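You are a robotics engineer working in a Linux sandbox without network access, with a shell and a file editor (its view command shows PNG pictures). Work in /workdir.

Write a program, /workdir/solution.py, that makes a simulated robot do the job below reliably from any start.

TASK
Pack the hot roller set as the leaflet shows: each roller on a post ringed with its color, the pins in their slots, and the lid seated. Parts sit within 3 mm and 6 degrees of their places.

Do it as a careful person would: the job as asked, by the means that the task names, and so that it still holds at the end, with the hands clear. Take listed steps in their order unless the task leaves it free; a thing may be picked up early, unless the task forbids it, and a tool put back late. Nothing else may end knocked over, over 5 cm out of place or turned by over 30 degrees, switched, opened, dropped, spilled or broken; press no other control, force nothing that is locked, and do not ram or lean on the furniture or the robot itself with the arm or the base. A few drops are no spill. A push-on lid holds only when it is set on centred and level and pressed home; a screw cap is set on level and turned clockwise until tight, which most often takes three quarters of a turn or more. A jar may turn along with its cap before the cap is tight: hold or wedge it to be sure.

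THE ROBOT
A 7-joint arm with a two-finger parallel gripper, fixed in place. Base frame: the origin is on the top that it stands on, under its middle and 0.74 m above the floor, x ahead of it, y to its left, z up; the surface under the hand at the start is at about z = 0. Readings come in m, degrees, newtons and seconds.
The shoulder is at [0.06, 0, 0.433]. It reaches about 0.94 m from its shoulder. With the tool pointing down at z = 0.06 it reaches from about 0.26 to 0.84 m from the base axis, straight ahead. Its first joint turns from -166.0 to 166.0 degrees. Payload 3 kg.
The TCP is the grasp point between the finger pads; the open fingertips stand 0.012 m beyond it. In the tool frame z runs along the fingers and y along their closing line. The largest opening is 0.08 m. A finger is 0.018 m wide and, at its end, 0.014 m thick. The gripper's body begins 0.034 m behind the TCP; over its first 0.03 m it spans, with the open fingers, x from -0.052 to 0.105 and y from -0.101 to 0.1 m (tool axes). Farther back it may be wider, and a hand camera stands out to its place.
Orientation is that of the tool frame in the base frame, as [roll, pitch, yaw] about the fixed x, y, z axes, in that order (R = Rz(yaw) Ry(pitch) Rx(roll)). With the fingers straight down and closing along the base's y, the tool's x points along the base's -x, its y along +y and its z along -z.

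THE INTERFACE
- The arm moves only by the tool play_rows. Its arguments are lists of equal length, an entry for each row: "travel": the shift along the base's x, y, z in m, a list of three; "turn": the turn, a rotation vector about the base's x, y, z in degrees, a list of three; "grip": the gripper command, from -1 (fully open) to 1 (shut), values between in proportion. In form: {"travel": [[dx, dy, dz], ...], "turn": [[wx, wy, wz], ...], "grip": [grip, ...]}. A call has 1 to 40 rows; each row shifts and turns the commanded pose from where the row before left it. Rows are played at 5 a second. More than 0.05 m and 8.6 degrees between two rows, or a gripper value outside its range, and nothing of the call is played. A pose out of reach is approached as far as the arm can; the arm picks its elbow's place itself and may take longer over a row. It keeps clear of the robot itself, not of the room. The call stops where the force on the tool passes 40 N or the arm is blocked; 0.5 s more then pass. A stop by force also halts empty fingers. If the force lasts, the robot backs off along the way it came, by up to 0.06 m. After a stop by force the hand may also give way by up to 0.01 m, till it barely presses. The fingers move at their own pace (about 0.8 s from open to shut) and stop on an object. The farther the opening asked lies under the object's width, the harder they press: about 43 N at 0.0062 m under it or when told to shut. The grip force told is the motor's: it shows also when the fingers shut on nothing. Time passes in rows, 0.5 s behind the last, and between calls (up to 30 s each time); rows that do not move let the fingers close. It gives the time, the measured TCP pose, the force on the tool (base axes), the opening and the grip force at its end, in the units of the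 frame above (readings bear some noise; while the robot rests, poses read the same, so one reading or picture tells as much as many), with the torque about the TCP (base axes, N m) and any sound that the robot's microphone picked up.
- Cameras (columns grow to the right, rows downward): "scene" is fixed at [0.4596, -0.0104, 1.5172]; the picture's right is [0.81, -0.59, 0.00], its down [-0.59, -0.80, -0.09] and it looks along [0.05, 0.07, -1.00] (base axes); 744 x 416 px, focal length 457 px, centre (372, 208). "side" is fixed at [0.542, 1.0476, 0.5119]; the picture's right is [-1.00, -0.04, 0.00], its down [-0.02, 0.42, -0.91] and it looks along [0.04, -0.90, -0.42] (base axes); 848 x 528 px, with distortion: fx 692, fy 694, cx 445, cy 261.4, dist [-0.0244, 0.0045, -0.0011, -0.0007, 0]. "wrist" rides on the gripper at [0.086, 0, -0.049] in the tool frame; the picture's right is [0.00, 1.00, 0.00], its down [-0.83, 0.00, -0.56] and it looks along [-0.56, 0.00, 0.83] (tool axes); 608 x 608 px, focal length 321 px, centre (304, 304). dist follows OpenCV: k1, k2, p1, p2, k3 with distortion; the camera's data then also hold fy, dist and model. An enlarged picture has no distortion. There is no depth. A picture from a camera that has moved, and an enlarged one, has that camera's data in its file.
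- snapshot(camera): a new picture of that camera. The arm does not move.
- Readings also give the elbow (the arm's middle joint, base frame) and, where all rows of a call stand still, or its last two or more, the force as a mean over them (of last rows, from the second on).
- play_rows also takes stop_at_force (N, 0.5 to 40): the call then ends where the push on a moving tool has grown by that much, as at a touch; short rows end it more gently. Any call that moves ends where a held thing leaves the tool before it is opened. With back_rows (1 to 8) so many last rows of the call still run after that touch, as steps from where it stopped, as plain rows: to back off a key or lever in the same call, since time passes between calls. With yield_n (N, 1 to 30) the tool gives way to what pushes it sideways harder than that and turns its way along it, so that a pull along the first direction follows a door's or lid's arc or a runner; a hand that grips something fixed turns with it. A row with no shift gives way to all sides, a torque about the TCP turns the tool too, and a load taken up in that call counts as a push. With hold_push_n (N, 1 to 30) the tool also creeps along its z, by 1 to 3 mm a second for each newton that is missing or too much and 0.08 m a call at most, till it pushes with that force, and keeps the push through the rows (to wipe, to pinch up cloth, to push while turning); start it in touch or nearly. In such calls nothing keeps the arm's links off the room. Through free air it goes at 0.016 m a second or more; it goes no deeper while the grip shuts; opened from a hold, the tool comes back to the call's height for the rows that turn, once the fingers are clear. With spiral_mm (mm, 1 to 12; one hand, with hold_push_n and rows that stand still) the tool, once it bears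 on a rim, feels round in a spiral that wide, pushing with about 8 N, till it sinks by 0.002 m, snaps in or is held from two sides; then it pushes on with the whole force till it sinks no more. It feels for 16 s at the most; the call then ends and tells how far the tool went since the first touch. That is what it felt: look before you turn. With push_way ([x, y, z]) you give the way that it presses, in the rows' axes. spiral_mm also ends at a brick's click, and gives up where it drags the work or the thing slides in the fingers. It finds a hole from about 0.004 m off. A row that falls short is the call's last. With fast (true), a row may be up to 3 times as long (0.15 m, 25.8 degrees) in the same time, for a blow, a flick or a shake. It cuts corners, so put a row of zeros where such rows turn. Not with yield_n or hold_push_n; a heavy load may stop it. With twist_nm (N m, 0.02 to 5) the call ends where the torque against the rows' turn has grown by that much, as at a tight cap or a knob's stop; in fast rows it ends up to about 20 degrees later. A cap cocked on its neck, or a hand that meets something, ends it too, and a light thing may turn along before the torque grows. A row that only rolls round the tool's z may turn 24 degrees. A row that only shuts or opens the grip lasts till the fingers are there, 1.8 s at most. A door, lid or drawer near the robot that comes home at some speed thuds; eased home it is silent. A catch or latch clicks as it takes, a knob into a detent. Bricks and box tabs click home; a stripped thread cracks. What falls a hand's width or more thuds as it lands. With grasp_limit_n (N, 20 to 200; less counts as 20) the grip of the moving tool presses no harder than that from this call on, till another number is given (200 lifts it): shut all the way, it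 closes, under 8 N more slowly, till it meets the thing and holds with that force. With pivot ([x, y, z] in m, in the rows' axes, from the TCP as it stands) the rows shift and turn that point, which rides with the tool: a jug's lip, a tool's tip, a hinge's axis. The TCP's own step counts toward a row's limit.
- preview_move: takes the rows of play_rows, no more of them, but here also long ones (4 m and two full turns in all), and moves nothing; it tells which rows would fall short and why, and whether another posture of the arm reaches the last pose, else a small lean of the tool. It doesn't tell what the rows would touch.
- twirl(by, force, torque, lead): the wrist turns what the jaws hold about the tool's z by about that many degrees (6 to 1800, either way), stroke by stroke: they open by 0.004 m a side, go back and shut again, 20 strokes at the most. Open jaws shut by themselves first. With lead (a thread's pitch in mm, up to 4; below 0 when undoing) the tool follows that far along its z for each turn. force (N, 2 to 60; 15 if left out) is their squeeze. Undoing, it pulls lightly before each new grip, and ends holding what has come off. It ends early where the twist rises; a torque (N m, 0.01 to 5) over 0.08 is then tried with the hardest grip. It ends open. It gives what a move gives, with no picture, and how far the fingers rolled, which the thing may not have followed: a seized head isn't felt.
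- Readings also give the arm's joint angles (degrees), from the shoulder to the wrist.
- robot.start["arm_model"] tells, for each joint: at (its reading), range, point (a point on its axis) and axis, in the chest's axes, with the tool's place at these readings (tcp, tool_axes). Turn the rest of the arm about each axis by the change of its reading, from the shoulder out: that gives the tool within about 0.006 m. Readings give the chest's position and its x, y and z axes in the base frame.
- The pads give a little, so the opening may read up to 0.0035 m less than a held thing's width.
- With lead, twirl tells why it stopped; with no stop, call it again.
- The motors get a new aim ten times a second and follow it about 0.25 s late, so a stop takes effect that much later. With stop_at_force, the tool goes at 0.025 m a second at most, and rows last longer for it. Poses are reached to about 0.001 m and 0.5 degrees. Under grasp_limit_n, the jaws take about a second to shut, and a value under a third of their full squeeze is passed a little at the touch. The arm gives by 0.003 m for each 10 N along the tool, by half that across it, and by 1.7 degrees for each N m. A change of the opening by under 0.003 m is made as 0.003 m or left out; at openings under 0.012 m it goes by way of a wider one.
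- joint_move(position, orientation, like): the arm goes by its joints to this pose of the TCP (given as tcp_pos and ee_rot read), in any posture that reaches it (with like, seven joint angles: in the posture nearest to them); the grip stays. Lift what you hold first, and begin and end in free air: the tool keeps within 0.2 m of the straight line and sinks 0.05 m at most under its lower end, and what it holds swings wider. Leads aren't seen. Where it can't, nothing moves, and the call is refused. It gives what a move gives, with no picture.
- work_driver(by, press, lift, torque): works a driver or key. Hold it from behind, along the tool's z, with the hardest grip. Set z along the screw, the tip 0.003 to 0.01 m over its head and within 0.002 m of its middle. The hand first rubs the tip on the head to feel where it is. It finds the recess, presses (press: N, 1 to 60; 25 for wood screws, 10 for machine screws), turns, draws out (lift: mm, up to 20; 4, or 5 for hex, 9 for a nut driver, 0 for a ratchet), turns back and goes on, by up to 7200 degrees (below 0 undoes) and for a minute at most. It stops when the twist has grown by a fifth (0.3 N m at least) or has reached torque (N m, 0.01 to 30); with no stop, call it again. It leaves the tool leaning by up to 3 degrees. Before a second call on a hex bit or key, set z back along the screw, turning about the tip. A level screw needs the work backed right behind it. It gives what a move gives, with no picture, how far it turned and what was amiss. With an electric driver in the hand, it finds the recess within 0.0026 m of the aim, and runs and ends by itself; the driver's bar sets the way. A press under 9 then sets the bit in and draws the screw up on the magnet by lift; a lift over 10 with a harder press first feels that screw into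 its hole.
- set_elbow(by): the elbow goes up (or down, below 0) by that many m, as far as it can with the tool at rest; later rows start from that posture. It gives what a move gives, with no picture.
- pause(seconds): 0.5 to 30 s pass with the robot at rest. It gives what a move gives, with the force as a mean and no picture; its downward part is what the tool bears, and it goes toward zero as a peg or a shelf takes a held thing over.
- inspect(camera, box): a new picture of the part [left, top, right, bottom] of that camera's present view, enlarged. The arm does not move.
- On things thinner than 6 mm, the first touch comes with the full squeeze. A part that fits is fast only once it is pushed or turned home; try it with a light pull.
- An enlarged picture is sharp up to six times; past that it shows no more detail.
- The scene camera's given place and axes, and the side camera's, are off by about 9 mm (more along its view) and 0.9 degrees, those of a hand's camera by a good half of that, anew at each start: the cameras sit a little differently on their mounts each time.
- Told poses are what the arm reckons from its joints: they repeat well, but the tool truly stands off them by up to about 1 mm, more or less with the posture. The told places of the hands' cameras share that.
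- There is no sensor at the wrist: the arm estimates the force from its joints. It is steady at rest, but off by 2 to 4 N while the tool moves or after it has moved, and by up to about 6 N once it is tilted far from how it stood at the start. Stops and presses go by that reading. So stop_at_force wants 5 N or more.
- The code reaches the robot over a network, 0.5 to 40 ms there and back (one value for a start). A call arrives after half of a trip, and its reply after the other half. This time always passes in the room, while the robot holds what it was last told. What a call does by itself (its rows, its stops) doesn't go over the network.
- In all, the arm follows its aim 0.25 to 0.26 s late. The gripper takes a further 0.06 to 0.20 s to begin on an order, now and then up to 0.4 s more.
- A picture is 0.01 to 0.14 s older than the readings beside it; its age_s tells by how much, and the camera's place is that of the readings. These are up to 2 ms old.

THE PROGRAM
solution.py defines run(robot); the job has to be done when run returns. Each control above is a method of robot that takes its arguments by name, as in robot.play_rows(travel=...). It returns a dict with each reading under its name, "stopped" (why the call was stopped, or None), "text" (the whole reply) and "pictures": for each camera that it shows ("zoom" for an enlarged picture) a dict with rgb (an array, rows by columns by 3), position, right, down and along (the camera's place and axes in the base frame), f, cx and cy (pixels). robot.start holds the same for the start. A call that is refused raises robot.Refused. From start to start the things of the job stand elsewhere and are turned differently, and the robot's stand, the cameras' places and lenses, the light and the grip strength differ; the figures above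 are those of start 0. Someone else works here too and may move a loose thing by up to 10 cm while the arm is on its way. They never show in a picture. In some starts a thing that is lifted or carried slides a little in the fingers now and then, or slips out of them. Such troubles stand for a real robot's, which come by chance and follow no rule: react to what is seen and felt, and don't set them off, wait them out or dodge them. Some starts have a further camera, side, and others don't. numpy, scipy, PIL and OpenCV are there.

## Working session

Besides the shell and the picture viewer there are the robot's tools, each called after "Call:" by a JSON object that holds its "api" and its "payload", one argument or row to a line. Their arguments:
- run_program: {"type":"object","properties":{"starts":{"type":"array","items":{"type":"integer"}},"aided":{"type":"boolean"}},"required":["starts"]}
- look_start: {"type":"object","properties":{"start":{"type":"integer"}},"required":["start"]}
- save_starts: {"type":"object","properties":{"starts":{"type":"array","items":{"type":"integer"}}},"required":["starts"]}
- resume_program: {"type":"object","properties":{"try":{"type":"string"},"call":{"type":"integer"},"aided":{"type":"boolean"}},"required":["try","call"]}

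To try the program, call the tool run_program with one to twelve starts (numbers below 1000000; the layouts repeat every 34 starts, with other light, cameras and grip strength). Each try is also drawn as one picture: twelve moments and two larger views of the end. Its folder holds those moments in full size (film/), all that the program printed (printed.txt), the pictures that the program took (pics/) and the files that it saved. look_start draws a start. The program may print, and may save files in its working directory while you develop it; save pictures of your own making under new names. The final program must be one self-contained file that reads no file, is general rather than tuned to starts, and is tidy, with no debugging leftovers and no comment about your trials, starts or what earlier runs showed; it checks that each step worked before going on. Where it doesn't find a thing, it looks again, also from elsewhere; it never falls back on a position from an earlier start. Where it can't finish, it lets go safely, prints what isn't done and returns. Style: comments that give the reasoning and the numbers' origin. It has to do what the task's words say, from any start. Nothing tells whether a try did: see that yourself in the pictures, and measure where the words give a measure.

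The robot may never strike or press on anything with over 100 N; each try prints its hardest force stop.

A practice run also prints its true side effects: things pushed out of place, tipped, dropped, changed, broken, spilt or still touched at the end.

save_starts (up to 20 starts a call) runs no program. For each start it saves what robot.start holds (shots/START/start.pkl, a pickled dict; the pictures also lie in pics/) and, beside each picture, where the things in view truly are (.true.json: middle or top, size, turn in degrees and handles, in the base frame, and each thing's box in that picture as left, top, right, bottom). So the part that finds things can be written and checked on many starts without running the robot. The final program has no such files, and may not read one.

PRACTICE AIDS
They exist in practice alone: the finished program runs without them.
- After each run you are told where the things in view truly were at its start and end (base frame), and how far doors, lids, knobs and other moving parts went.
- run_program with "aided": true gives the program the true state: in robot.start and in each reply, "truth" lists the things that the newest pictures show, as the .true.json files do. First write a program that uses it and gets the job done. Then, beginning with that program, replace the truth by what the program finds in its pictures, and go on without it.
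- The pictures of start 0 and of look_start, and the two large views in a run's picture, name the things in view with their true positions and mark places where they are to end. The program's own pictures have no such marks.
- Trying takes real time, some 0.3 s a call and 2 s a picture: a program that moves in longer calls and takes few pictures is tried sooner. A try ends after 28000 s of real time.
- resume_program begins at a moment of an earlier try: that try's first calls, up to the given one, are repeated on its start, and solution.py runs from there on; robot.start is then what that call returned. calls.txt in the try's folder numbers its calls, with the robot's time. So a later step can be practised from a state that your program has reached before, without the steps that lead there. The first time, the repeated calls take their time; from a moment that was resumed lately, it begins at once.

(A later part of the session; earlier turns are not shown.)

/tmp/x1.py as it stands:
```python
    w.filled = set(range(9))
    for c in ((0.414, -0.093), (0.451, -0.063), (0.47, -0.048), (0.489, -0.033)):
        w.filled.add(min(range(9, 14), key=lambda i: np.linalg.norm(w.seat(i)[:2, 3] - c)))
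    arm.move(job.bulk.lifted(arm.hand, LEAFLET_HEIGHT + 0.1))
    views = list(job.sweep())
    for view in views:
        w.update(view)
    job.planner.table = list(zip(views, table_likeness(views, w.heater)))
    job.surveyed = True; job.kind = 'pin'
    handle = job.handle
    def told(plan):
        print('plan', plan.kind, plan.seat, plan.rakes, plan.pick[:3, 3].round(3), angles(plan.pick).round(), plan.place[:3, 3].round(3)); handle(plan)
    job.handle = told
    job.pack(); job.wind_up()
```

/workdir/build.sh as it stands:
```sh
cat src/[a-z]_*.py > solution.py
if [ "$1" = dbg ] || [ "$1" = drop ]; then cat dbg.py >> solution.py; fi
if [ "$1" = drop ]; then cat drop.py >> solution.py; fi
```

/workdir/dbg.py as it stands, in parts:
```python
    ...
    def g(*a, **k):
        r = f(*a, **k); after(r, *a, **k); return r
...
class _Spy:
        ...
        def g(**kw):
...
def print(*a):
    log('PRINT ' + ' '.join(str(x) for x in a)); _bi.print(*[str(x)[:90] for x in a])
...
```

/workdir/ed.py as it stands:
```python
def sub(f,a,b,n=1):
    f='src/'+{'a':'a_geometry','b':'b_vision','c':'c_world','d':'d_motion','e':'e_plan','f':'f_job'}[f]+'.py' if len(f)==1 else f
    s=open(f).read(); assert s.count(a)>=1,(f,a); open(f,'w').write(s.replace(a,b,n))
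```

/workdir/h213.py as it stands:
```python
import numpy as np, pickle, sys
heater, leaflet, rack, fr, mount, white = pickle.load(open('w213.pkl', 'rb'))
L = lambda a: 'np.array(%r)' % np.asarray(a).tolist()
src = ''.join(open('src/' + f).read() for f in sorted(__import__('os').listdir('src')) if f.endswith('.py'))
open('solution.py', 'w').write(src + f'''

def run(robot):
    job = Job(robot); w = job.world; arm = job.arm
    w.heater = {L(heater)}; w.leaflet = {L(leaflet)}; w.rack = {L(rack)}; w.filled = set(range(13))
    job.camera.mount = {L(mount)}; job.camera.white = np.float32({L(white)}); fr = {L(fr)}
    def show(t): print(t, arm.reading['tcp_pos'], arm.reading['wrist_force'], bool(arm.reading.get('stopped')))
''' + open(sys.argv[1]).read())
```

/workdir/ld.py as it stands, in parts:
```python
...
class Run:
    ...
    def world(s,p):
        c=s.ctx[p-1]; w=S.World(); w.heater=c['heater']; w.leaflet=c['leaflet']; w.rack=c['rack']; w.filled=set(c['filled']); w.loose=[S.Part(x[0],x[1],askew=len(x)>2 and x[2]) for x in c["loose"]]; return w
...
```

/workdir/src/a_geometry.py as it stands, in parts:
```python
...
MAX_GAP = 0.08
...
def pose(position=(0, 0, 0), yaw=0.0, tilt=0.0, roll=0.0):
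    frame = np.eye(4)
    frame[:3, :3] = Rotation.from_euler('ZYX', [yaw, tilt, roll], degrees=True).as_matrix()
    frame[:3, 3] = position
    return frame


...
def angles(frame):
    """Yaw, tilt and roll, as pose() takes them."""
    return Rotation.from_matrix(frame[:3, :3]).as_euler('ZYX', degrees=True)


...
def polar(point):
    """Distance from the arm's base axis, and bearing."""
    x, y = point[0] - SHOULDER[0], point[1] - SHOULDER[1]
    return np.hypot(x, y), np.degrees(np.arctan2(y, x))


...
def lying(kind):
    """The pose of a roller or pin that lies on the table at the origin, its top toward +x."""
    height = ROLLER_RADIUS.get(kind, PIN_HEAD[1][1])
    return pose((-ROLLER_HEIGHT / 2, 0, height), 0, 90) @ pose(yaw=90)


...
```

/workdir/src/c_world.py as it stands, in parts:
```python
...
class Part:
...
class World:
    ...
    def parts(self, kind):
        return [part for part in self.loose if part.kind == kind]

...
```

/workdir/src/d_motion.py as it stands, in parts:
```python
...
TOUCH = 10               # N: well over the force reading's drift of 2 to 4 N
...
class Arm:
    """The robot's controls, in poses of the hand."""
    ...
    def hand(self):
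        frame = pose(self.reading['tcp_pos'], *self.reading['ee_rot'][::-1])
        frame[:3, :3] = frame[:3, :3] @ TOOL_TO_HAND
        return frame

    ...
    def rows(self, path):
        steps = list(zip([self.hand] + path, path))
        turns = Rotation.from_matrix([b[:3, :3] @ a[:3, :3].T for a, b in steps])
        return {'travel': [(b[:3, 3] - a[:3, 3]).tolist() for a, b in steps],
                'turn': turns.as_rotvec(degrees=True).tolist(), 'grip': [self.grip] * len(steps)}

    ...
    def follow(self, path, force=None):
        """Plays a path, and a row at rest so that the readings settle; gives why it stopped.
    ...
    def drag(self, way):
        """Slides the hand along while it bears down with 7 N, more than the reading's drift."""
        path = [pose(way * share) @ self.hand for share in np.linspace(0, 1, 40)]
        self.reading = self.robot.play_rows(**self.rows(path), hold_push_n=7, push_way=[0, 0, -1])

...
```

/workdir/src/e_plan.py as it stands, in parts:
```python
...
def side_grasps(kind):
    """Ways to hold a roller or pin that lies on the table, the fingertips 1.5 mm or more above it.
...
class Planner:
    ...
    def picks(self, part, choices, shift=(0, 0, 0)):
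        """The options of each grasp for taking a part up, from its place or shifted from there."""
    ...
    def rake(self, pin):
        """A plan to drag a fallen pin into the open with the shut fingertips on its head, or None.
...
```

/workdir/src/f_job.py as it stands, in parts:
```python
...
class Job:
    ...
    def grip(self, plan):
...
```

Call:
{"api": "resume_program", "payload": {
  "try": "055_start213",
  "call": 591
}}

```text
start 213: the program ran to its end; ended at 869 s after 2 calls; force stops 1, the hardest at 118 N; side effects: hr pin is still touched; picture: runs/056_start213/film.png
truly, at the start (base frame, m): roller heater middle [0.379, 0.023, 0.046], turned -51.0 degrees; jumbo roller middle [0.774, -0.263, 0.031], turned -73.0 degrees; jumbo roller middle [0.726, -0.049, 0.031], turned -106.0 degrees; jumbo roller middle [0.733, -0.162, 0.031], turned 174.0 degrees; jumbo roller middle [0.505, -0.171, 0.031], turned 131.0 degrees; large roller middle [0.573, -0.133, 0.031], turned 170.0 degrees; large roller middle [0.543, -0.385, 0.031], turned 78.0 degrees; large roller middle [0.527, 0.115, 0.031], turned -138.0 degrees; small roller middle [0.574, 0.038, 0.031], turned -6.0 degrees; small roller middle [0.458, 0.152, 0.031], turned -11.0 degrees; roller pin middle [0.223, 0.219, 0.035], turned -30.0 degrees; roller pin middle [0.238, 0.245, 0.035], turned -30.0 degrees; roller pin middle [0.253, 0.271, 0.035], turned -30.0 degrees; roller pin middle [0.266, 0.294, 0.035], turned -30.0 degrees; roller pin middle [0.281, 0.32, 0.035], turned -30.0 degrees; roller lid middle [0.078, 0.424, 0.051], turned 141.0 degrees
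truly, at the end (base frame, m): roller heater middle [0.379, 0.023, 0.046], turned -51.0 degrees; jumbo roller middle [0.404, 0.044, 0.077], turned -33.0 degrees; jumbo roller middle [0.369, 0.086, 0.077], turned -126.0 degrees; jumbo roller middle [0.439, 0.001, 0.077], turned 169.0 degrees; jumbo roller middle [0.334, 0.128, 0.077], turned -144.0 degrees; large roller middle [0.339, 0.017, 0.077], turned 149.0 degrees; large roller middle [0.309, 0.053, 0.077], turned 87.0 degrees; large roller middle [0.28, 0.09, 0.077], turned -174.0 degrees; small roller middle [0.367, -0.017, 0.077], turned -57.0 degrees; small roller middle [0.393, -0.05, 0.077], turned 149.0 degrees; roller pin middle [0.414, -0.093, 0.08], turned 129.0 degrees; roller pin middle [0.451, -0.063, 0.08], turned 129.0 degrees; roller pin middle [0.487, 0.189, 0.003], turned -129.0 degrees; roller pin middle [0.47, -0.048, 0.08], turned 129.0 degrees; roller pin middle [0.489, -0.033, 0.08], turned 129.0 degrees; roller lid middle [0.078, 0.424, 0.051], turned 141.0 degrees
time_s: 869.4
tcp_pos: [0.4726, 0.2, 0.0183]
ee_rot: [-180.0, 0.0, -135.2]
wrist_force: [-2.0, -0.1, 1.5]
torque: [-0.16, -0.01, -0.1]
finger_gap: 0.0
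grip_force: 0.0
joint angles: [32.5, 43.6, -1.8, 133.8, 26.1, 2.9, -39.7]
elbow: [0.296, 0.1471, 0.6051]
joints allow a turn about the tool's z of: [190.0, -240.0]
chest position: [0.0, -0.0002, 0.4329]
chest axes: [[1.0, 0.0, 0.0], [0.0, 1.0, 0.0], [0.0, 0.0, 1.0]]
stops so far: 1, the hardest at 118 N
stopped in row 4: the force on the tool passed its limit at 118 N (the readings are from after the stop); the commanded pose is now the measured one
```

```bash
cd /workdir; cp good_049.py solution.py; ls runs/056_start213/pics
```

```text
648_wrist.json
648_wrist.png
649_side.json
649_side.png
```

```bash
cd /workdir; cat > solution.py <<'EOF'
import numpy as np
def run(robot):
    print(robot.start['tcp_pos'], robot.start['wrist_force'])
    u = np.array([np.cos(np.radians(-38)), np.sin(np.radians(-38)), 0])
    for k in range(8):
        n = 40; share = np.diff(np.linspace(0, 1, n + 1))
        way = u * 0.04 * (1 if k % 2 == 0 else -1)
        r = robot.play_rows(travel=np.outer(share, way).tolist(), turn=[[0,0,0]] * n, grip=[1] * n, hold_push_n=5, push_way=[0,0,-1], stop_at_force=15)
        print(k, r['time_s'], r['tcp_pos'], r['wrist_force'], r['stopped'] and r['stopped'][:70])
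        if 'passed its limit' in (r['stopped'] or ''): break
    robot.play_rows(travel=[[0,0,0.02]] * 3, turn=[[0,0,0]] * 3, grip=[1] * 3)
EOF
```

```text
(no output)
```

Call:
{"api": "resume_program", "payload": {
  "try": "055_start213",
  "call": 590
}}

```text
start 213: the program ran to its end; ended at 937 s after 9 calls; force stops 0; side effects: none; picture: runs/057_start213/film.png
truly, at the start (base frame, m): roller heater middle [0.379, 0.023, 0.046], turned -51.0 degrees; jumbo roller middle [0.774, -0.263, 0.031], turned -73.0 degrees; jumbo roller middle [0.726, -0.049, 0.031], turned -106.0 degrees; jumbo roller middle [0.733, -0.162, 0.031], turned 174.0 degrees; jumbo roller middle [0.505, -0.171, 0.031], turned 131.0 degrees; large roller middle [0.573, -0.133, 0.031], turned 170.0 degrees; large roller middle [0.543, -0.385, 0.031], turned 78.0 degrees; large roller middle [0.527, 0.115, 0.031], turned -138.0 degrees; small roller middle [0.574, 0.038, 0.031], turned -6.0 degrees; small roller middle [0.458, 0.152, 0.031], turned -11.0 degrees; roller pin middle [0.223, 0.219, 0.035], turned -30.0 degrees; roller pin middle [0.238, 0.245, 0.035], turned -30.0 degrees; roller pin middle [0.253, 0.271, 0.035], turned -30.0 degrees; roller pin middle [0.266, 0.294, 0.035], turned -30.0 degrees; roller pin middle [0.281, 0.32, 0.035], turned -30.0 degrees; roller lid middle [0.078, 0.424, 0.051], turned 141.0 degrees
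truly, at the end (base frame, m): roller heater middle [0.379, 0.023, 0.046], turned -51.0 degrees; jumbo roller middle [0.404, 0.044, 0.077], turned -33.0 degrees; jumbo roller middle [0.369, 0.086, 0.077], turned -126.0 degrees; jumbo roller middle [0.439, 0.001, 0.077], turned 169.0 degrees; jumbo roller middle [0.334, 0.128, 0.077], turned -144.0 degrees; large roller middle [0.339, 0.017, 0.077], turned 149.0 degrees; large roller middle [0.309, 0.053, 0.077], turned 87.0 degrees; large roller middle [0.28, 0.09, 0.077], turned -174.0 degrees; small roller middle [0.367, -0.017, 0.077], turned -57.0 degrees; small roller middle [0.393, -0.05, 0.077], turned 149.0 degrees; roller pin middle [0.414, -0.093, 0.08], turned 129.0 degrees; roller pin middle [0.451, -0.063, 0.08], turned 129.0 degrees; roller pin middle [0.484, 0.193, 0.003], turned -128.0 degrees; roller pin middle [0.47, -0.048, 0.08], turned 129.0 degrees; roller pin middle [0.489, -0.033, 0.08], turned 129.0 degrees; roller lid middle [0.078, 0.424, 0.051], turned 141.0 degrees
[0.4649, 0.2092, 0.0183] [-1.3, -1.7, -0.5]
0 876.6 [0.497, 0.1852, 0.0182] [-2.0, 1.6, 3.6] None
1 885.1 [0.4669, 0.2076, 0.0182] [2.4, -2.0, 6.6] None
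2 893.6 [0.4968, 0.1857, 0.0181] [-2.5, 1.0, 6.0] None
3 902.1 [0.4663, 0.2079, 0.0184] [1.3, -2.9, 6.1] None
4 910.6 [0.4969, 0.1858, 0.0182] [-2.9, 1.0, 5.4] None
5 919.1 [0.4666, 0.2078, 0.0184] [1.8, -2.1, 5.2] None
6 927.6 [0.4971, 0.1858, 0.0181] [-2.7, 0.4, 5.4] None
7 936.1 [0.4662, 0.2085, 0.0182] [0.3, -2.7, 6.7] None
```

```bash
cd /workdir; cp good_049.py solution.py
```

```text
(no output)
```

```bash
cd /workdir; cat > /tmp/e.py <<'EOF'
from ed import sub
sub('d', '''    def follow(self, path, force=None):
''', '''    def follow(self, path, force=None, **options):
''')
sub('d', '''self.robot.play_rows(**piece, **limit)''', '''self.robot.play_rows(**piece, **limit, **options)''')
sub('d', '''        """Slides the hand along while it bears down with 7 N, more than the reading's drift."""
        path = [pose(way * share) @ self.hand for share in np.linspace(0, 1, 40)]
        self.reading = self.robot.play_rows(**self.rows(path), hold_push_n=7, push_way=[0, 0, -1])
''', '''        """Slides the hand along while it bears down with 5 N, a little over the reading's drift.

        A hard thing that is rubbed over the table can catch with a jolt, so a row is only 1 mm.
        """
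        shares = np.linspace(0, 1, int(np.linalg.norm(way) / 0.001) + 2)
        self.follow([pose(way * share) @ self.hand for share in shares], 1.5 * TOUCH,
                    hold_push_n=5, push_way=[0, 0, -1])
''')
sub('f', '''        arm, way = self.arm, (plan.place - plan.pick)[:3, 3]
''', '''        arm = self.arm
''')
sub('f', '''            arm.drag(way)
            plan.part.frame = pose(way) @ plan.part.frame
''', '''            arm.drag((plan.place - plan.pick)[:3, 3])
            plan.part.frame = pose(np.append((arm.hand - plan.pick)[:2, 3], 0)) @ plan.part.frame
''')
sub('f', '''PATIENCE = 16 ''', '''PATIENCE = 24 ''')
sub('e', '''        # The hand will lean toward a lying part's top, which it can't do away from the arm's base.
        frames += [spot @ pose(yaw=polar(spot[:3, 3])[1] + turn) @ lying(kind)
                   for spot in spots for turn in (160, 90) if part.askew and kind != 'lid']
''', '''        if part.askew and kind != 'lid':
            # The hand will lean toward the part's top. It needs room for that, and it can't lean
            # away from the arm's base.
            steep = [grasp for grasp in side_grasps(kind) if grasp.grip[2, 2] > 0.7]
            frames += sorted((spot @ pose(yaw=polar(spot[:3, 3])[1] + turn) @ lying(kind)
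                              for spot in spots for turn in (160, 90)),
                             key=lambda at: not any(self.picks(Part(kind, at), steep).values()))
''')
EOF
PYTHONPATH=/workdir python3 /tmp/e.py && sh build.sh && awk 'length>100' solution.py; python3 -c "
from solution import *
print([round(g.grip[2,2],2) for g in side_grasps('pin')], sum(g.grip[2,2]>0.7 for g in side_grasps('small')))"; python3 h213.py /tmp/x1.py
```

```text
[np.float64(0.0), np.float64(0.0), np.float64(-0.26), np.float64(0.26), np.float64(0.42), np.float64(-0.42), np.float64(-0.5), np.float64(0.5), np.float64(-0.71), np.float64(0.71)] 5
```

Call:
{"api": "resume_program", "payload": {
  "try": "049_start213",
  "call": 506
}}

```text
start 213: the program ran to its end; ended at 1069 s after 197 calls; force stops 0; side effects: none; picture: runs/058_start213/film.png
truly, at the start (base frame, m): roller heater middle [0.379, 0.023, 0.046], turned -51.0 degrees; jumbo roller middle [0.774, -0.263, 0.031], turned -73.0 degrees; jumbo roller middle [0.726, -0.049, 0.031], turned -106.0 degrees; jumbo roller middle [0.733, -0.162, 0.031], turned 174.0 degrees; jumbo roller middle [0.505, -0.171, 0.031], turned 131.0 degrees; large roller middle [0.573, -0.133, 0.031], turned 170.0 degrees; large roller middle [0.543, -0.385, 0.031], turned 78.0 degrees; large roller middle [0.527, 0.115, 0.031], turned -138.0 degrees; small roller middle [0.574, 0.038, 0.031], turned -6.0 degrees; small roller middle [0.458, 0.152, 0.031], turned -11.0 degrees; roller pin middle [0.223, 0.219, 0.035], turned -30.0 degrees; roller pin middle [0.238, 0.245, 0.035], turned -30.0 degrees; roller pin middle [0.253, 0.271, 0.035], turned -30.0 degrees; roller pin middle [0.266, 0.294, 0.035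], turned -30.0 degrees; roller pin middle [0.281, 0.32, 0.035], turned -30.0 degrees; roller lid middle [0.078, 0.424, 0.051], turned 141.0 degrees
truly, at the end (base frame, m): roller heater middle [0.379, 0.023, 0.046], turned -51.0 degrees; jumbo roller middle [0.404, 0.044, 0.077], turned -33.0 degrees; jumbo roller middle [0.369, 0.086, 0.077], turned -126.0 degrees; jumbo roller middle [0.439, 0.001, 0.077], turned 169.0 degrees; jumbo roller middle [0.334, 0.128, 0.077], turned -144.0 degrees; large roller middle [0.339, 0.017, 0.077], turned 149.0 degrees; large roller middle [0.309, 0.053, 0.077], turned 87.0 degrees; large roller middle [0.28, 0.09, 0.077], turned -174.0 degrees; small roller middle [0.367, -0.017, 0.077], turned -57.0 degrees; small roller middle [0.394, -0.05, 0.077], turned 149.0 degrees; roller pin middle [0.414, -0.093, 0.08], turned 129.0 degrees; roller pin middle [0.451, -0.063, 0.08], turned 129.0 degrees; roller pin middle [0.433, -0.079, 0.08], turned -51.0 degrees; roller pin middle [0.47, -0.048, 0.08], turned 129.0 degrees; roller pin middle [0.489, -0.033, 0.08], turned 129.0 degrees; roller lid middle [0.38, 0.023, 0.09], turned -51.0 degrees
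plan pin None True [0.482 0.229 0.036] [ 45. -15.  -0.] [0.466 0.21  0.036]
plan pin None True [0.479 0.223 0.02 ] [ 60. -15.   0.] [0.691 0.011 0.02 ]
plan pin None False [0.689 0.005 0.013] [-40.   0.   0.] [ 0.652 -0.102  0.014]
plan pin 10 False [ 0.652 -0.103  0.016] [78. 30.  0.] [ 0.427 -0.085  0.103]
plan lid 14 False [0.078 0.424 0.097] [141.   0.   0.] [0.38  0.024 0.136]
Done: all rollers and pins are packed and the lid is seated.
```

```bash
cd /workdir; sh build.sh; cp solution.py cand_058.py
```

```text
(no output)
```

```bash
cd /workdir; cat > drop2.py <<'EOF'

# ---- dev only: lets pins fall on purpose and always drags them first
def _dropper():
    st = {'count': 0, 'armed': False, 'rake': False}
    follow, lift, choose, drag = Arm.follow, Job.lift, Planner.choose, Arm.drag
    def _lift(self, plan):
        st['job'] = self
        st.setdefault('rng', np.random.default_rng(int(abs(self.world.heater[0, 3]) * 1e7)))
        lift(self, plan)
        if plan.kind == 'pin' and not plan.part.askew:
            st['armed'] = st['count'] in (1, 3); st['count'] += 1
    def _follow(arm, path, force=None, **options):
        if st['armed']:
            st['armed'] = False; st['rake'] = True
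            k = int(st['rng'].integers(2, max(3, min(len(path), 9))))
            rows = arm.rows((path + path[-1:] * 5)[:k + 3])
            rows['grip'][k:] = [max(-1., 1 - 2 * (arm.gap + .02) / MAX_GAP)] * 3
            arm.reading = arm.robot.play_rows(**rows)
            return 'dropped'
        stopped = follow(arm, path, force, **options)
        if options: print('drag', len(path), 'mm', arm.hand[:3, 3].round(3), angles(arm.hand).round(), (stopped or 'ok')[:60])
        return stopped
    def _choose(self, kind):
        fallen = [part for part in self.world.parts(kind) if part.askew]
        if st['rake'] and fallen:
            st['rake'] = False
            return self.rake(fallen[0]) or choose(self, kind)
        return choose(self, kind)
    Arm.follow, Job.lift, Planner.choose = _follow, _lift, _choose
_dropper()
EOF
cat cand_058.py drop2.py > solution.py
```

```text
(no output)
```

Call:
{"api": "run_program", "payload": {
  "starts": [206,207,208,211,215,216]
}}

```text
start 206: the program ran to its end; ended at 537 s after 435 calls; force stops 0; side effects: none; picture: runs/059_start206/film.png
truly, at the start (base frame, m): roller heater middle [0.272, 0.189, 0.046], turned -94.0 degrees; jumbo roller middle [0.167, -0.252, 0.031], turned -147.0 degrees; jumbo roller middle [0.329, -0.335, 0.031], turned 145.0 degrees; jumbo roller middle [0.354, -0.047, 0.031], turned -169.0 degrees; jumbo roller middle [0.449, 0.07, 0.031], turned -179.0 degrees; large roller middle [0.371, -0.14, 0.031], turned 111.0 degrees; large roller middle [0.446, -0.023, 0.031], turned -68.0 degrees; large roller middle [0.127, 0.247, 0.031], turned -125.0 degrees; small roller middle [0.435, -0.169, 0.031], turned 90.0 degrees; small roller middle [0.485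, -0.232, 0.031], turned 112.0 degrees; roller pin middle [0.289, 0.426, 0.035], turned -97.0 degrees; roller pin middle [0.319, 0.422, 0.035], turned -97.0 degrees; roller pin middle [0.349, 0.419, 0.035], turned -97.0 degrees; roller pin middle [0.375, 0.415, 0.035], turned -97.0 degrees; roller pin middle [0.405, 0.412, 0.035], turned -97.0 degrees; roller lid middle [0.401, 0.638, 0.051], turned 125.0 degrees
truly, at the end (base frame, m): roller heater middle [0.272, 0.189, 0.046], turned -94.0 degrees; jumbo roller middle [0.304, 0.186, 0.077], turned -47.0 degrees; jumbo roller middle [0.308, 0.241, 0.077], turned -114.0 degrees; jumbo roller middle [0.312, 0.296, 0.077], turned -114.0 degrees; jumbo roller middle [0.3, 0.131, 0.077], turned -154.0 degrees; large roller middle [0.245, 0.304, 0.077], turned -134.0 degrees; large roller middle [0.238, 0.211, 0.077], turned 18.0 degrees; small roller middle [0.233, 0.126, 0.077], turned 146.0 degrees; small roller middle [0.235, 0.167, 0.077], turned -162.0 degrees; roller pin middle [0.242, 0.078, 0.08], turned -94.0 degrees; roller pin middle [0.144, 0.507, 0.003], turned 33.0 degrees; roller pin middle [0.349, 0.419, 0.035], turned -97.0 degrees; roller pin middle [0.375, 0.415, 0.035], turned -97.0 degrees; roller pin middle [0.405, 0.412, 0.035], turned -97.0 degrees; roller lid middle [0.401, 0.638, 0.051], turned 125.0 degrees; pin holder middle [0.347, 0.419, 0.012], turned -97.0 degrees
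Setback: the pin slipped out of the fingers.
drag 62 mm [0.158 0.486 0.018] [-180.   -0.   -0.] ok
Setback: there is no free way for the arm.
Setback: there is no free way for the arm.
Setback: there is no free way for the arm.
Setback: there is no free way for the arm.
Setback: there is no free way for the arm.
Setback: there is no free way for the arm.
Setback: there is no free way for the arm.
Setback: there is no free way for the arm.
Setback: there is no free way for the arm.
Setback: there is no free way for the arm.
Setback: there is no free way for the arm.
Setback: there is no free way for the arm.
Setback: there is no free way for the arm.
Setback: there is no free way for the arm.
Setback: there is no free way for the arm.
Setback: there is no free way for the arm.
Setback: there is no free way for the arm.
Setback: there is no free way for the arm.
Setback: there is no free way for the arm.
Setback: there is no free way for the arm.
Not done; still to be packed: 4 x pin, 1 x lid.

start 207: the program ran to its end; ended at 681 s after 475 calls; force stops 0; side effects: none; picture: runs/059_start207/film.png
truly, at the start (base frame, m): roller heater middle [0.393, 0.244, 0.046], turned 83.0 degrees; jumbo roller middle [0.21, -0.202, 0.031], turned -71.0 degrees; jumbo roller middle [0.252, 0.339, 0.031], turned 156.0 degrees; jumbo roller middle [0.191, 0.266, 0.031], turned 5.0 degrees; jumbo roller middle [0.193, -0.015, 0.031], turned 131.0 degrees; large roller middle [0.271, 0.005, 0.031], turned -131.0 degrees; large roller middle [0.334, -0.09, 0.031], turned -42.0 degrees; large roller middle [0.382, -0.022, 0.031], turned -171.0 degrees; small roller middle [0.14, 0.347, 0.031], turned -140.0 degrees; small roller middle [0.273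, -0.108, 0.031], turned 6.0 degrees; roller pin middle [0.31, 0.464, 0.035], turned -87.0 degrees; roller pin middle [0.34, 0.466, 0.035], turned -87.0 degrees; roller pin middle [0.37, 0.467, 0.035], turned -87.0 degrees; roller pin middle [0.397, 0.469, 0.035], turned -87.0 degrees; roller pin middle [0.427, 0.471, 0.035], turned -87.0 degrees; roller lid middle [0.313, 0.712, 0.051], turned -70.0 degrees
truly, at the end (base frame, m): roller heater middle [0.393, 0.244, 0.046], turned 83.0 degrees; jumbo roller middle [0.368, 0.302, 0.077], turned 26.0 degrees; jumbo roller middle [0.348, 0.139, 0.077], turned 103.0 degrees; jumbo roller middle [0.362, 0.247, 0.077], turned -138.0 degrees; jumbo roller middle [0.355, 0.193, 0.077], turned 49.0 degrees; large roller middle [0.415, 0.127, 0.077], turned -108.0 degrees; large roller middle [0.426, 0.22, 0.077], turned 56.0 degrees; large roller middle [0.42, 0.173, 0.077], turned -74.0 degrees; small roller middle [0.436, 0.304, 0.077], turned 154.0 degrees; small roller middle [0.431, 0.263, 0.077], turned 89.0 degrees; roller pin middle [0.456, 0.35, 0.08], turned -97.0 degrees; roller pin middle [0.384, 0.359, 0.08], turned 83.0 degrees; roller pin middle [0.408, 0.356, 0.08], turned -97.0 degrees; roller pin middle [0.432, 0.354, 0.08], turned -97.0 degrees; roller pin middle [0.36, 0.362, 0.08], turned -97.0 degrees; roller lid middle [0.394, 0.244, 0.09], turned -97.0 degrees
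Setback: the pin slipped out of the fingers.
Setback: the pin slipped out of the fingers.
drag 122 mm [0.535 0.52  0.021] [105.  30.  -0.] ok
Done: all rollers and pins are packed and the lid is seated.

start 208: the program ran to its end; ended at 991 s after 642 calls; force stops 0; side effects: none; picture: runs/059_start208/film.png
truly, at the start (base frame, m): roller heater middle [0.461, 0.064, 0.046], turned -132.0 degrees; jumbo roller middle [0.037, -0.18, 0.031], turned -43.0 degrees; jumbo roller middle [0.192, -0.188, 0.031], turned -65.0 degrees; jumbo roller middle [0.11, -0.267, 0.031], turned 111.0 degrees; jumbo roller middle [0.282, -0.271, 0.031], turned 177.0 degrees; large roller middle [0.575, -0.088, 0.031], turned -20.0 degrees; large roller middle [0.347, 0.222, 0.031], turned 165.0 degrees; large roller middle [0.263, -0.089, 0.031], turned -148.0 degrees; small roller middle [0.342, -0.315, 0.031], turned 57.0 degrees; small roller middle [0.621, -0.039, 0.031], turned -24.0 degrees; roller pin middle [0.59, 0.231, 0.035], turned -120.0 degrees; roller pin middle [0.617, 0.216, 0.035], turned -120.0 degrees; roller pin middle [0.643, 0.201, 0.035], turned -120.0 degrees; roller pin middle [0.666, 0.188, 0.035], turned -120.0 degrees; roller pin middle [0.692, 0.173, 0.035], turned -120.0 degrees; roller lid middle [0.786, 0.345, 0.051], turned -81.0 degrees
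truly, at the end (base frame, m): roller heater middle [0.461, 0.064, 0.046], turned -132.0 degrees; jumbo roller middle [0.557, 0.125, 0.077], turned 66.0 degrees; jumbo roller middle [0.448, 0.001, 0.077], turned -17.0 degrees; jumbo roller middle [0.484, 0.042, 0.077], turned -172.0 degrees; jumbo roller middle [0.521, 0.083, 0.077], turned -120.0 degrees; large roller middle [0.448, 0.103, 0.077], turned 44.0 degrees; large roller middle [0.51, 0.173, 0.077], turned -176.0 degrees; large roller middle [0.479, 0.137, 0.077], turned -85.0 degrees; small roller middle [0.391, 0.038, 0.077], turned 105.0 degrees; small roller middle [0.418, 0.069, 0.077], turned 9.0 degrees; roller pin middle [0.404, -0.037, 0.08], turned -132.0 degrees; roller pin middle [0.384, -0.02, 0.08], turned 48.0 degrees; roller pin middle [0.349, 0.013, 0.08], turned -132.0 degrees; roller pin middle [0.539, 0.223, 0.003], turned -132.0 degrees; roller pin middle [0.421, -0.051, 0.08], turned -132.0 degrees; roller lid middle [0.272, -0.292, 0.051], turned 98.0 degrees
Setback: the pin slipped out of the fingers.
Setback: the pin slipped out of the fingers.
Setback: no grip leaves room for the pin.
Setback: no grip leaves room for the pin.
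Setback: no grip leaves room for the pin.
Setback: no grip leaves room for the pin.
Setback: no grip leaves room for the pin.
Setback: no grip leaves room for the pin.
Setback: no grip leaves room for the pin.
Setback: no grip leaves room for the pin.
Setback: no grip leaves room for the pin.
Setback: no grip leaves room for the pin.
Setback: no grip leaves room for the pin.
Setback: no grip leaves room for the pin.
Not done; still to be packed: 1 x pin, 1 x lid.

start 211: the program ran to its end; ended at 617 s after 446 calls; force stops 0; side effects: none; picture: runs/059_start211/film.png
truly, at the start (base frame, m): roller heater middle [0.382, 0.033, 0.046], turned 38.0 degrees; jumbo roller middle [0.174, -0.198, 0.031], turned 171.0 degrees; jumbo roller middle [0.184, -0.074, 0.031], turned 19.0 degrees; jumbo roller middle [0.248, -0.172, 0.031], turned -37.0 degrees; jumbo roller middle [0.108, -0.37, 0.031], turned 111.0 degrees; large roller middle [0.224, -0.249, 0.031], turned -108.0 degrees; large roller middle [0.278, -0.279, 0.031], turned -35.0 degrees; large roller middle [0.341, -0.238, 0.031], turned 11.0 degrees; small roller middle [0.328, -0.45, 0.031], turned -143.0 degrees; small roller middle [0.301, -0.385, 0.031], turned -33.0 degrees; roller pin middle [0.513, 0.194, 0.035], turned -133.0 degrees; roller pin middle [0.536, 0.174, 0.035], turned -133.0 degrees; roller pin middle [0.558, 0.154, 0.035], turned -133.0 degrees; roller pin middle [0.577, 0.135, 0.035], turned -133.0 degrees; roller pin middle [0.599, 0.115, 0.035], turned -133.0 degrees; roller lid middle [0.722, 0.258, 0.051], turned -6.0 degrees
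truly, at the end (base frame, m): roller heater middle [0.382, 0.033, 0.046], turned 38.0 degrees; jumbo roller middle [0.318, 0.025, 0.077], turned -151.0 degrees; jumbo roller middle [0.407, 0.092, 0.077], turned 56.0 degrees; jumbo roller middle [0.363, 0.059, 0.077], turned 30.0 degrees; jumbo roller middle [0.276, -0.009, 0.077], turned -166.0 degrees; large roller middle [0.387, -0.007, 0.077], turned -26.0 degrees; large roller middle [0.313, -0.065, 0.077], turned 2.0 degrees; large roller middle [0.351, -0.036, 0.077], turned 94.0 degrees; small roller middle [0.455, 0.045, 0.077], turned -91.0 degrees; small roller middle [0.422, 0.019, 0.077], turned 35.0 degrees; roller pin middle [0.502, 0.063, 0.08], turned -142.0 degrees; roller pin middle [0.441, 0.141, 0.08], turned -142.0 degrees; roller pin middle [0.456, 0.122, 0.08], turned -142.0 degrees; roller pin middle [0.485, 0.084, 0.08], turned -142.0 degrees; roller pin middle [0.471, 0.103, 0.08], turned -142.0 degrees; roller lid middle [0.382, 0.033, 0.09], turned 37.0 degrees
Setback: the pin slipped out of the fingers.
drag 22 mm [0.72  0.082 0.018] [60. -0.  0.] ok
Setback: the pin slipped out of the fingers.
Done: all rollers and pins are packed and the lid is seated.

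start 215: the program ran to its end; ended at 1529 s after 999 calls; force stops 0; side effects: none; picture: runs/059_start215/film.png
truly, at the start (base frame, m): roller heater middle [0.178, -0.348, 0.046], turned -162.0 degrees; jumbo roller middle [0.285, -0.784, 0.031], turned 73.0 degrees; jumbo roller middle [0.392, -0.65, 0.031], turned -79.0 degrees; jumbo roller middle [0.502, -0.661, 0.031], turned -131.0 degrees; jumbo roller middle [0.176, -0.652, 0.031], turned 176.0 degrees; large roller middle [0.171, -0.514, 0.031], turned 130.0 degrees; large roller middle [0.292, -0.524, 0.031], turned -97.0 degrees; large roller middle [0.454, -0.366, 0.031], turned 127.0 degrees; small roller middle [0.451, -0.46, 0.031], turned -41.0 degrees; small roller middle [0.349, -0.529, 0.031], turned -38.0 degrees; roller pin middle [0.168, -0.13, 0.035], turned -92.0 degrees; roller pin middle [0.198, -0.131, 0.035], turned -92.0 degrees; roller pin middle [0.228, -0.131, 0.035], turned -92.0 degrees; roller pin middle [0.255, -0.132, 0.035], turned -92.0 degrees; roller pin middle [0.285, -0.133, 0.035], turned -92.0 degrees; roller lid middle [0.38, 0.111, 0.051], turned -49.0 degrees
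truly, at the end (base frame, m): roller heater middle [0.178, -0.347, 0.046], turned -162.0 degrees; jumbo roller middle [0.241, -0.361, 0.077], turned 91.0 degrees; jumbo roller middle [0.293, -0.344, 0.077], turned -61.0 degrees; jumbo roller middle [0.135, -0.394, 0.077], turned -174.0 degrees; jumbo roller middle [0.188, -0.378, 0.077], turned -151.0 degrees; large roller middle [0.232, -0.294, 0.077], turned 132.0 degrees; large roller middle [0.187, -0.308, 0.077], turned -19.0 degrees; large roller middle [0.276, -0.279, 0.077], turned -154.0 degrees; small roller middle [0.145, -0.322, 0.077], turned -24.0 degrees; small roller middle [0.106, -0.334, 0.077], turned -4.0 degrees; roller pin middle [0.085, -0.427, 0.08], turned 18.0 degrees; roller pin middle [0.234, -0.532, 0.003], turned 108.0 degrees; roller pin middle [0.071, -0.383, 0.08], turned 18.0 degrees; roller pin middle [0.064, -0.361, 0.08], turned 18.0 degrees; roller pin middle [0.078, -0.404, 0.08], turned 18.0 degrees; roller lid middle [0.38, 0.111, 0.051], turned -49.0 degrees
Setback: the pin slipped out of the fingers.
drag 81 mm [ 0.423 -0.18   0.018] [-45.   0.   0.] ok
Setback: there is no place to look from.
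Setback: there is no free way for the arm.
Setback: the pin slipped out of the fingers.
drag 62 mm [ 0.419 -0.2    0.018] [-0.  0. -0.] ok
Setback: there is no free way for the arm.
Setback: a pin is not seated.
Not done; still to be packed: 1 x pin, 1 x lid.

start 216: the program ran to its end; ended at 1399 s after 884 calls; force stops 1, the hardest at 40 N; side effects: none; picture: runs/059_start216/film.png
truly, at the start (base frame, m): roller heater middle [0.397, -0.333, 0.046], turned -95.0 degrees; jumbo roller middle [0.32, -0.781, 0.031], turned 27.0 degrees; jumbo roller middle [0.389, -0.659, 0.031], turned -46.0 degrees; jumbo roller middle [0.512, -0.537, 0.031], turned 31.0 degrees; jumbo roller middle [0.134, -0.757, 0.031], turned 157.0 degrees; large roller middle [0.223, -0.349, 0.031], turned -133.0 degrees; large roller middle [0.133, -0.608, 0.031], turned -54.0 degrees; large roller middle [0.23, -0.456, 0.031], turned -179.0 degrees; small roller middle [0.157, -0.442, 0.031], turned -70.0 degrees; small roller middle [0.479, -0.672, 0.031], turned 12.0 degrees; roller pin middle [0.147, -0.206, 0.035], turned -83.0 degrees; roller pin middle [0.177, -0.202, 0.035], turned -83.0 degrees; roller pin middle [0.207, -0.198, 0.035], turned -83.0 degrees; roller pin middle [0.233, -0.195, 0.035], turned -83.0 degrees; roller pin middle [0.263, -0.191, 0.035], turned -83.0 degrees; roller lid middle [0.328, 0.085, 0.051], turned -25.0 degrees
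truly, at the end (base frame, m): roller heater middle [0.397, -0.333, 0.046], turned -95.0 degrees; jumbo roller middle [0.438, -0.227, 0.077], turned 68.0 degrees; jumbo roller middle [0.433, -0.281, 0.077], turned -51.0 degrees; jumbo roller middle [0.423, -0.391, 0.077], turned -4.0 degrees; jumbo roller middle [0.429, -0.336, 0.077], turned 167.0 degrees; large roller middle [0.372, -0.217, 0.077], turned -123.0 degrees; large roller middle [0.368, -0.264, 0.077], turned -59.0 degrees; large roller middle [0.364, -0.311, 0.077], turned 160.0 degrees; small roller middle [0.36, -0.355, 0.077], turned -76.0 degrees; small roller middle [0.357, -0.395, 0.077], turned 8.0 degrees; roller pin middle [0.386, -0.446, 0.08], turned 85.0 degrees; roller pin middle [0.364, -0.444, 0.08], turned 85.0 degrees; roller pin middle [0.338, -0.442, 0.08], turned -95.0 degrees; roller pin middle [0.06, -0.56, 0.003], turned -20.0 degrees; roller pin middle [0.41, -0.448, 0.08], turned -95.0 degrees; roller lid middle [0.328, 0.085, 0.051], turned -25.0 degrees
Setback: the pin slipped out of the fingers.
drag 202 mm [ 0.184 -0.432  0.018] [-15.   0.  -0.] ok
Setback: the pin slipped out of the fingers.
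drag 141 mm [ 0.304 -0.277  0.021] [ -0. -30.   0.] stopped in row 2: the force on the tool changed by as much a
drag 141 mm [ 0.304 -0.277  0.021] [ -0. -30.  -0.] stopped in row 5: the force on the tool changed by as much a
drag 141 mm [ 0.181 -0.348  0.02 ] [ -0. -15.  -0.] ok
Not done; still to be packed: 1 x pin, 1 x lid.
```

```bash
cd /workdir; sh build.sh
```

```text
(no output)
```

```bash
cd /workdir; ls; wc -l src/*.py solution.py; cmp solution.py cand_058.py; ls tries 2>/dev/null | tail -30
```

```text
ba.py
ba2.py
ba3.py
build.sh
cand_047.py
cand_055.py
cand_058.py
chk.py
dbg.py
drop.py
drop2.py
ed.py
exp1.py
geo.py
good_023.py
good_029.py
good_037.py
good_038.py
good_049.py
h213.py
kin.py
ld.py
leaf.pkl
lib0.py
mkres.py
mont.py
o1.txt
o2.txt
o3.txt
pics
plantest.py
pt.sh
rep.py
runs
shots
solution.py
src
src_v1
src_v2
start0
summ.py
t1.py
t10.py
t11.py
t12.py
t13.py
t14.py
t15.py
t16.py
t17.py
t18.py
t2.py
t20.py
t21.py
t22.py
t23.py
t24.py
t25.py
t26.py
t27.py
t28.py
t29.py
t3.py
t30.py
t31.py
t32.py
t33.py
t34.py
t35.py
t36.py
t37.py
t38.py
t39.py
t4.py
t40.py
t41.py
t42.py
t43.py
t44.py
t45.py
t5.py
t6.py
t7.py
t8.py
t9.py
t9b.py
w213.pkl
white.pkl
   213 src/a_geometry.py
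   494 src/b_vision.py
   233 src/c_world.py
   237 src/d_motion.py
   418 src/e_plan.py
   532 src/f_job.py
  2127 solution.py
  4254 total
```

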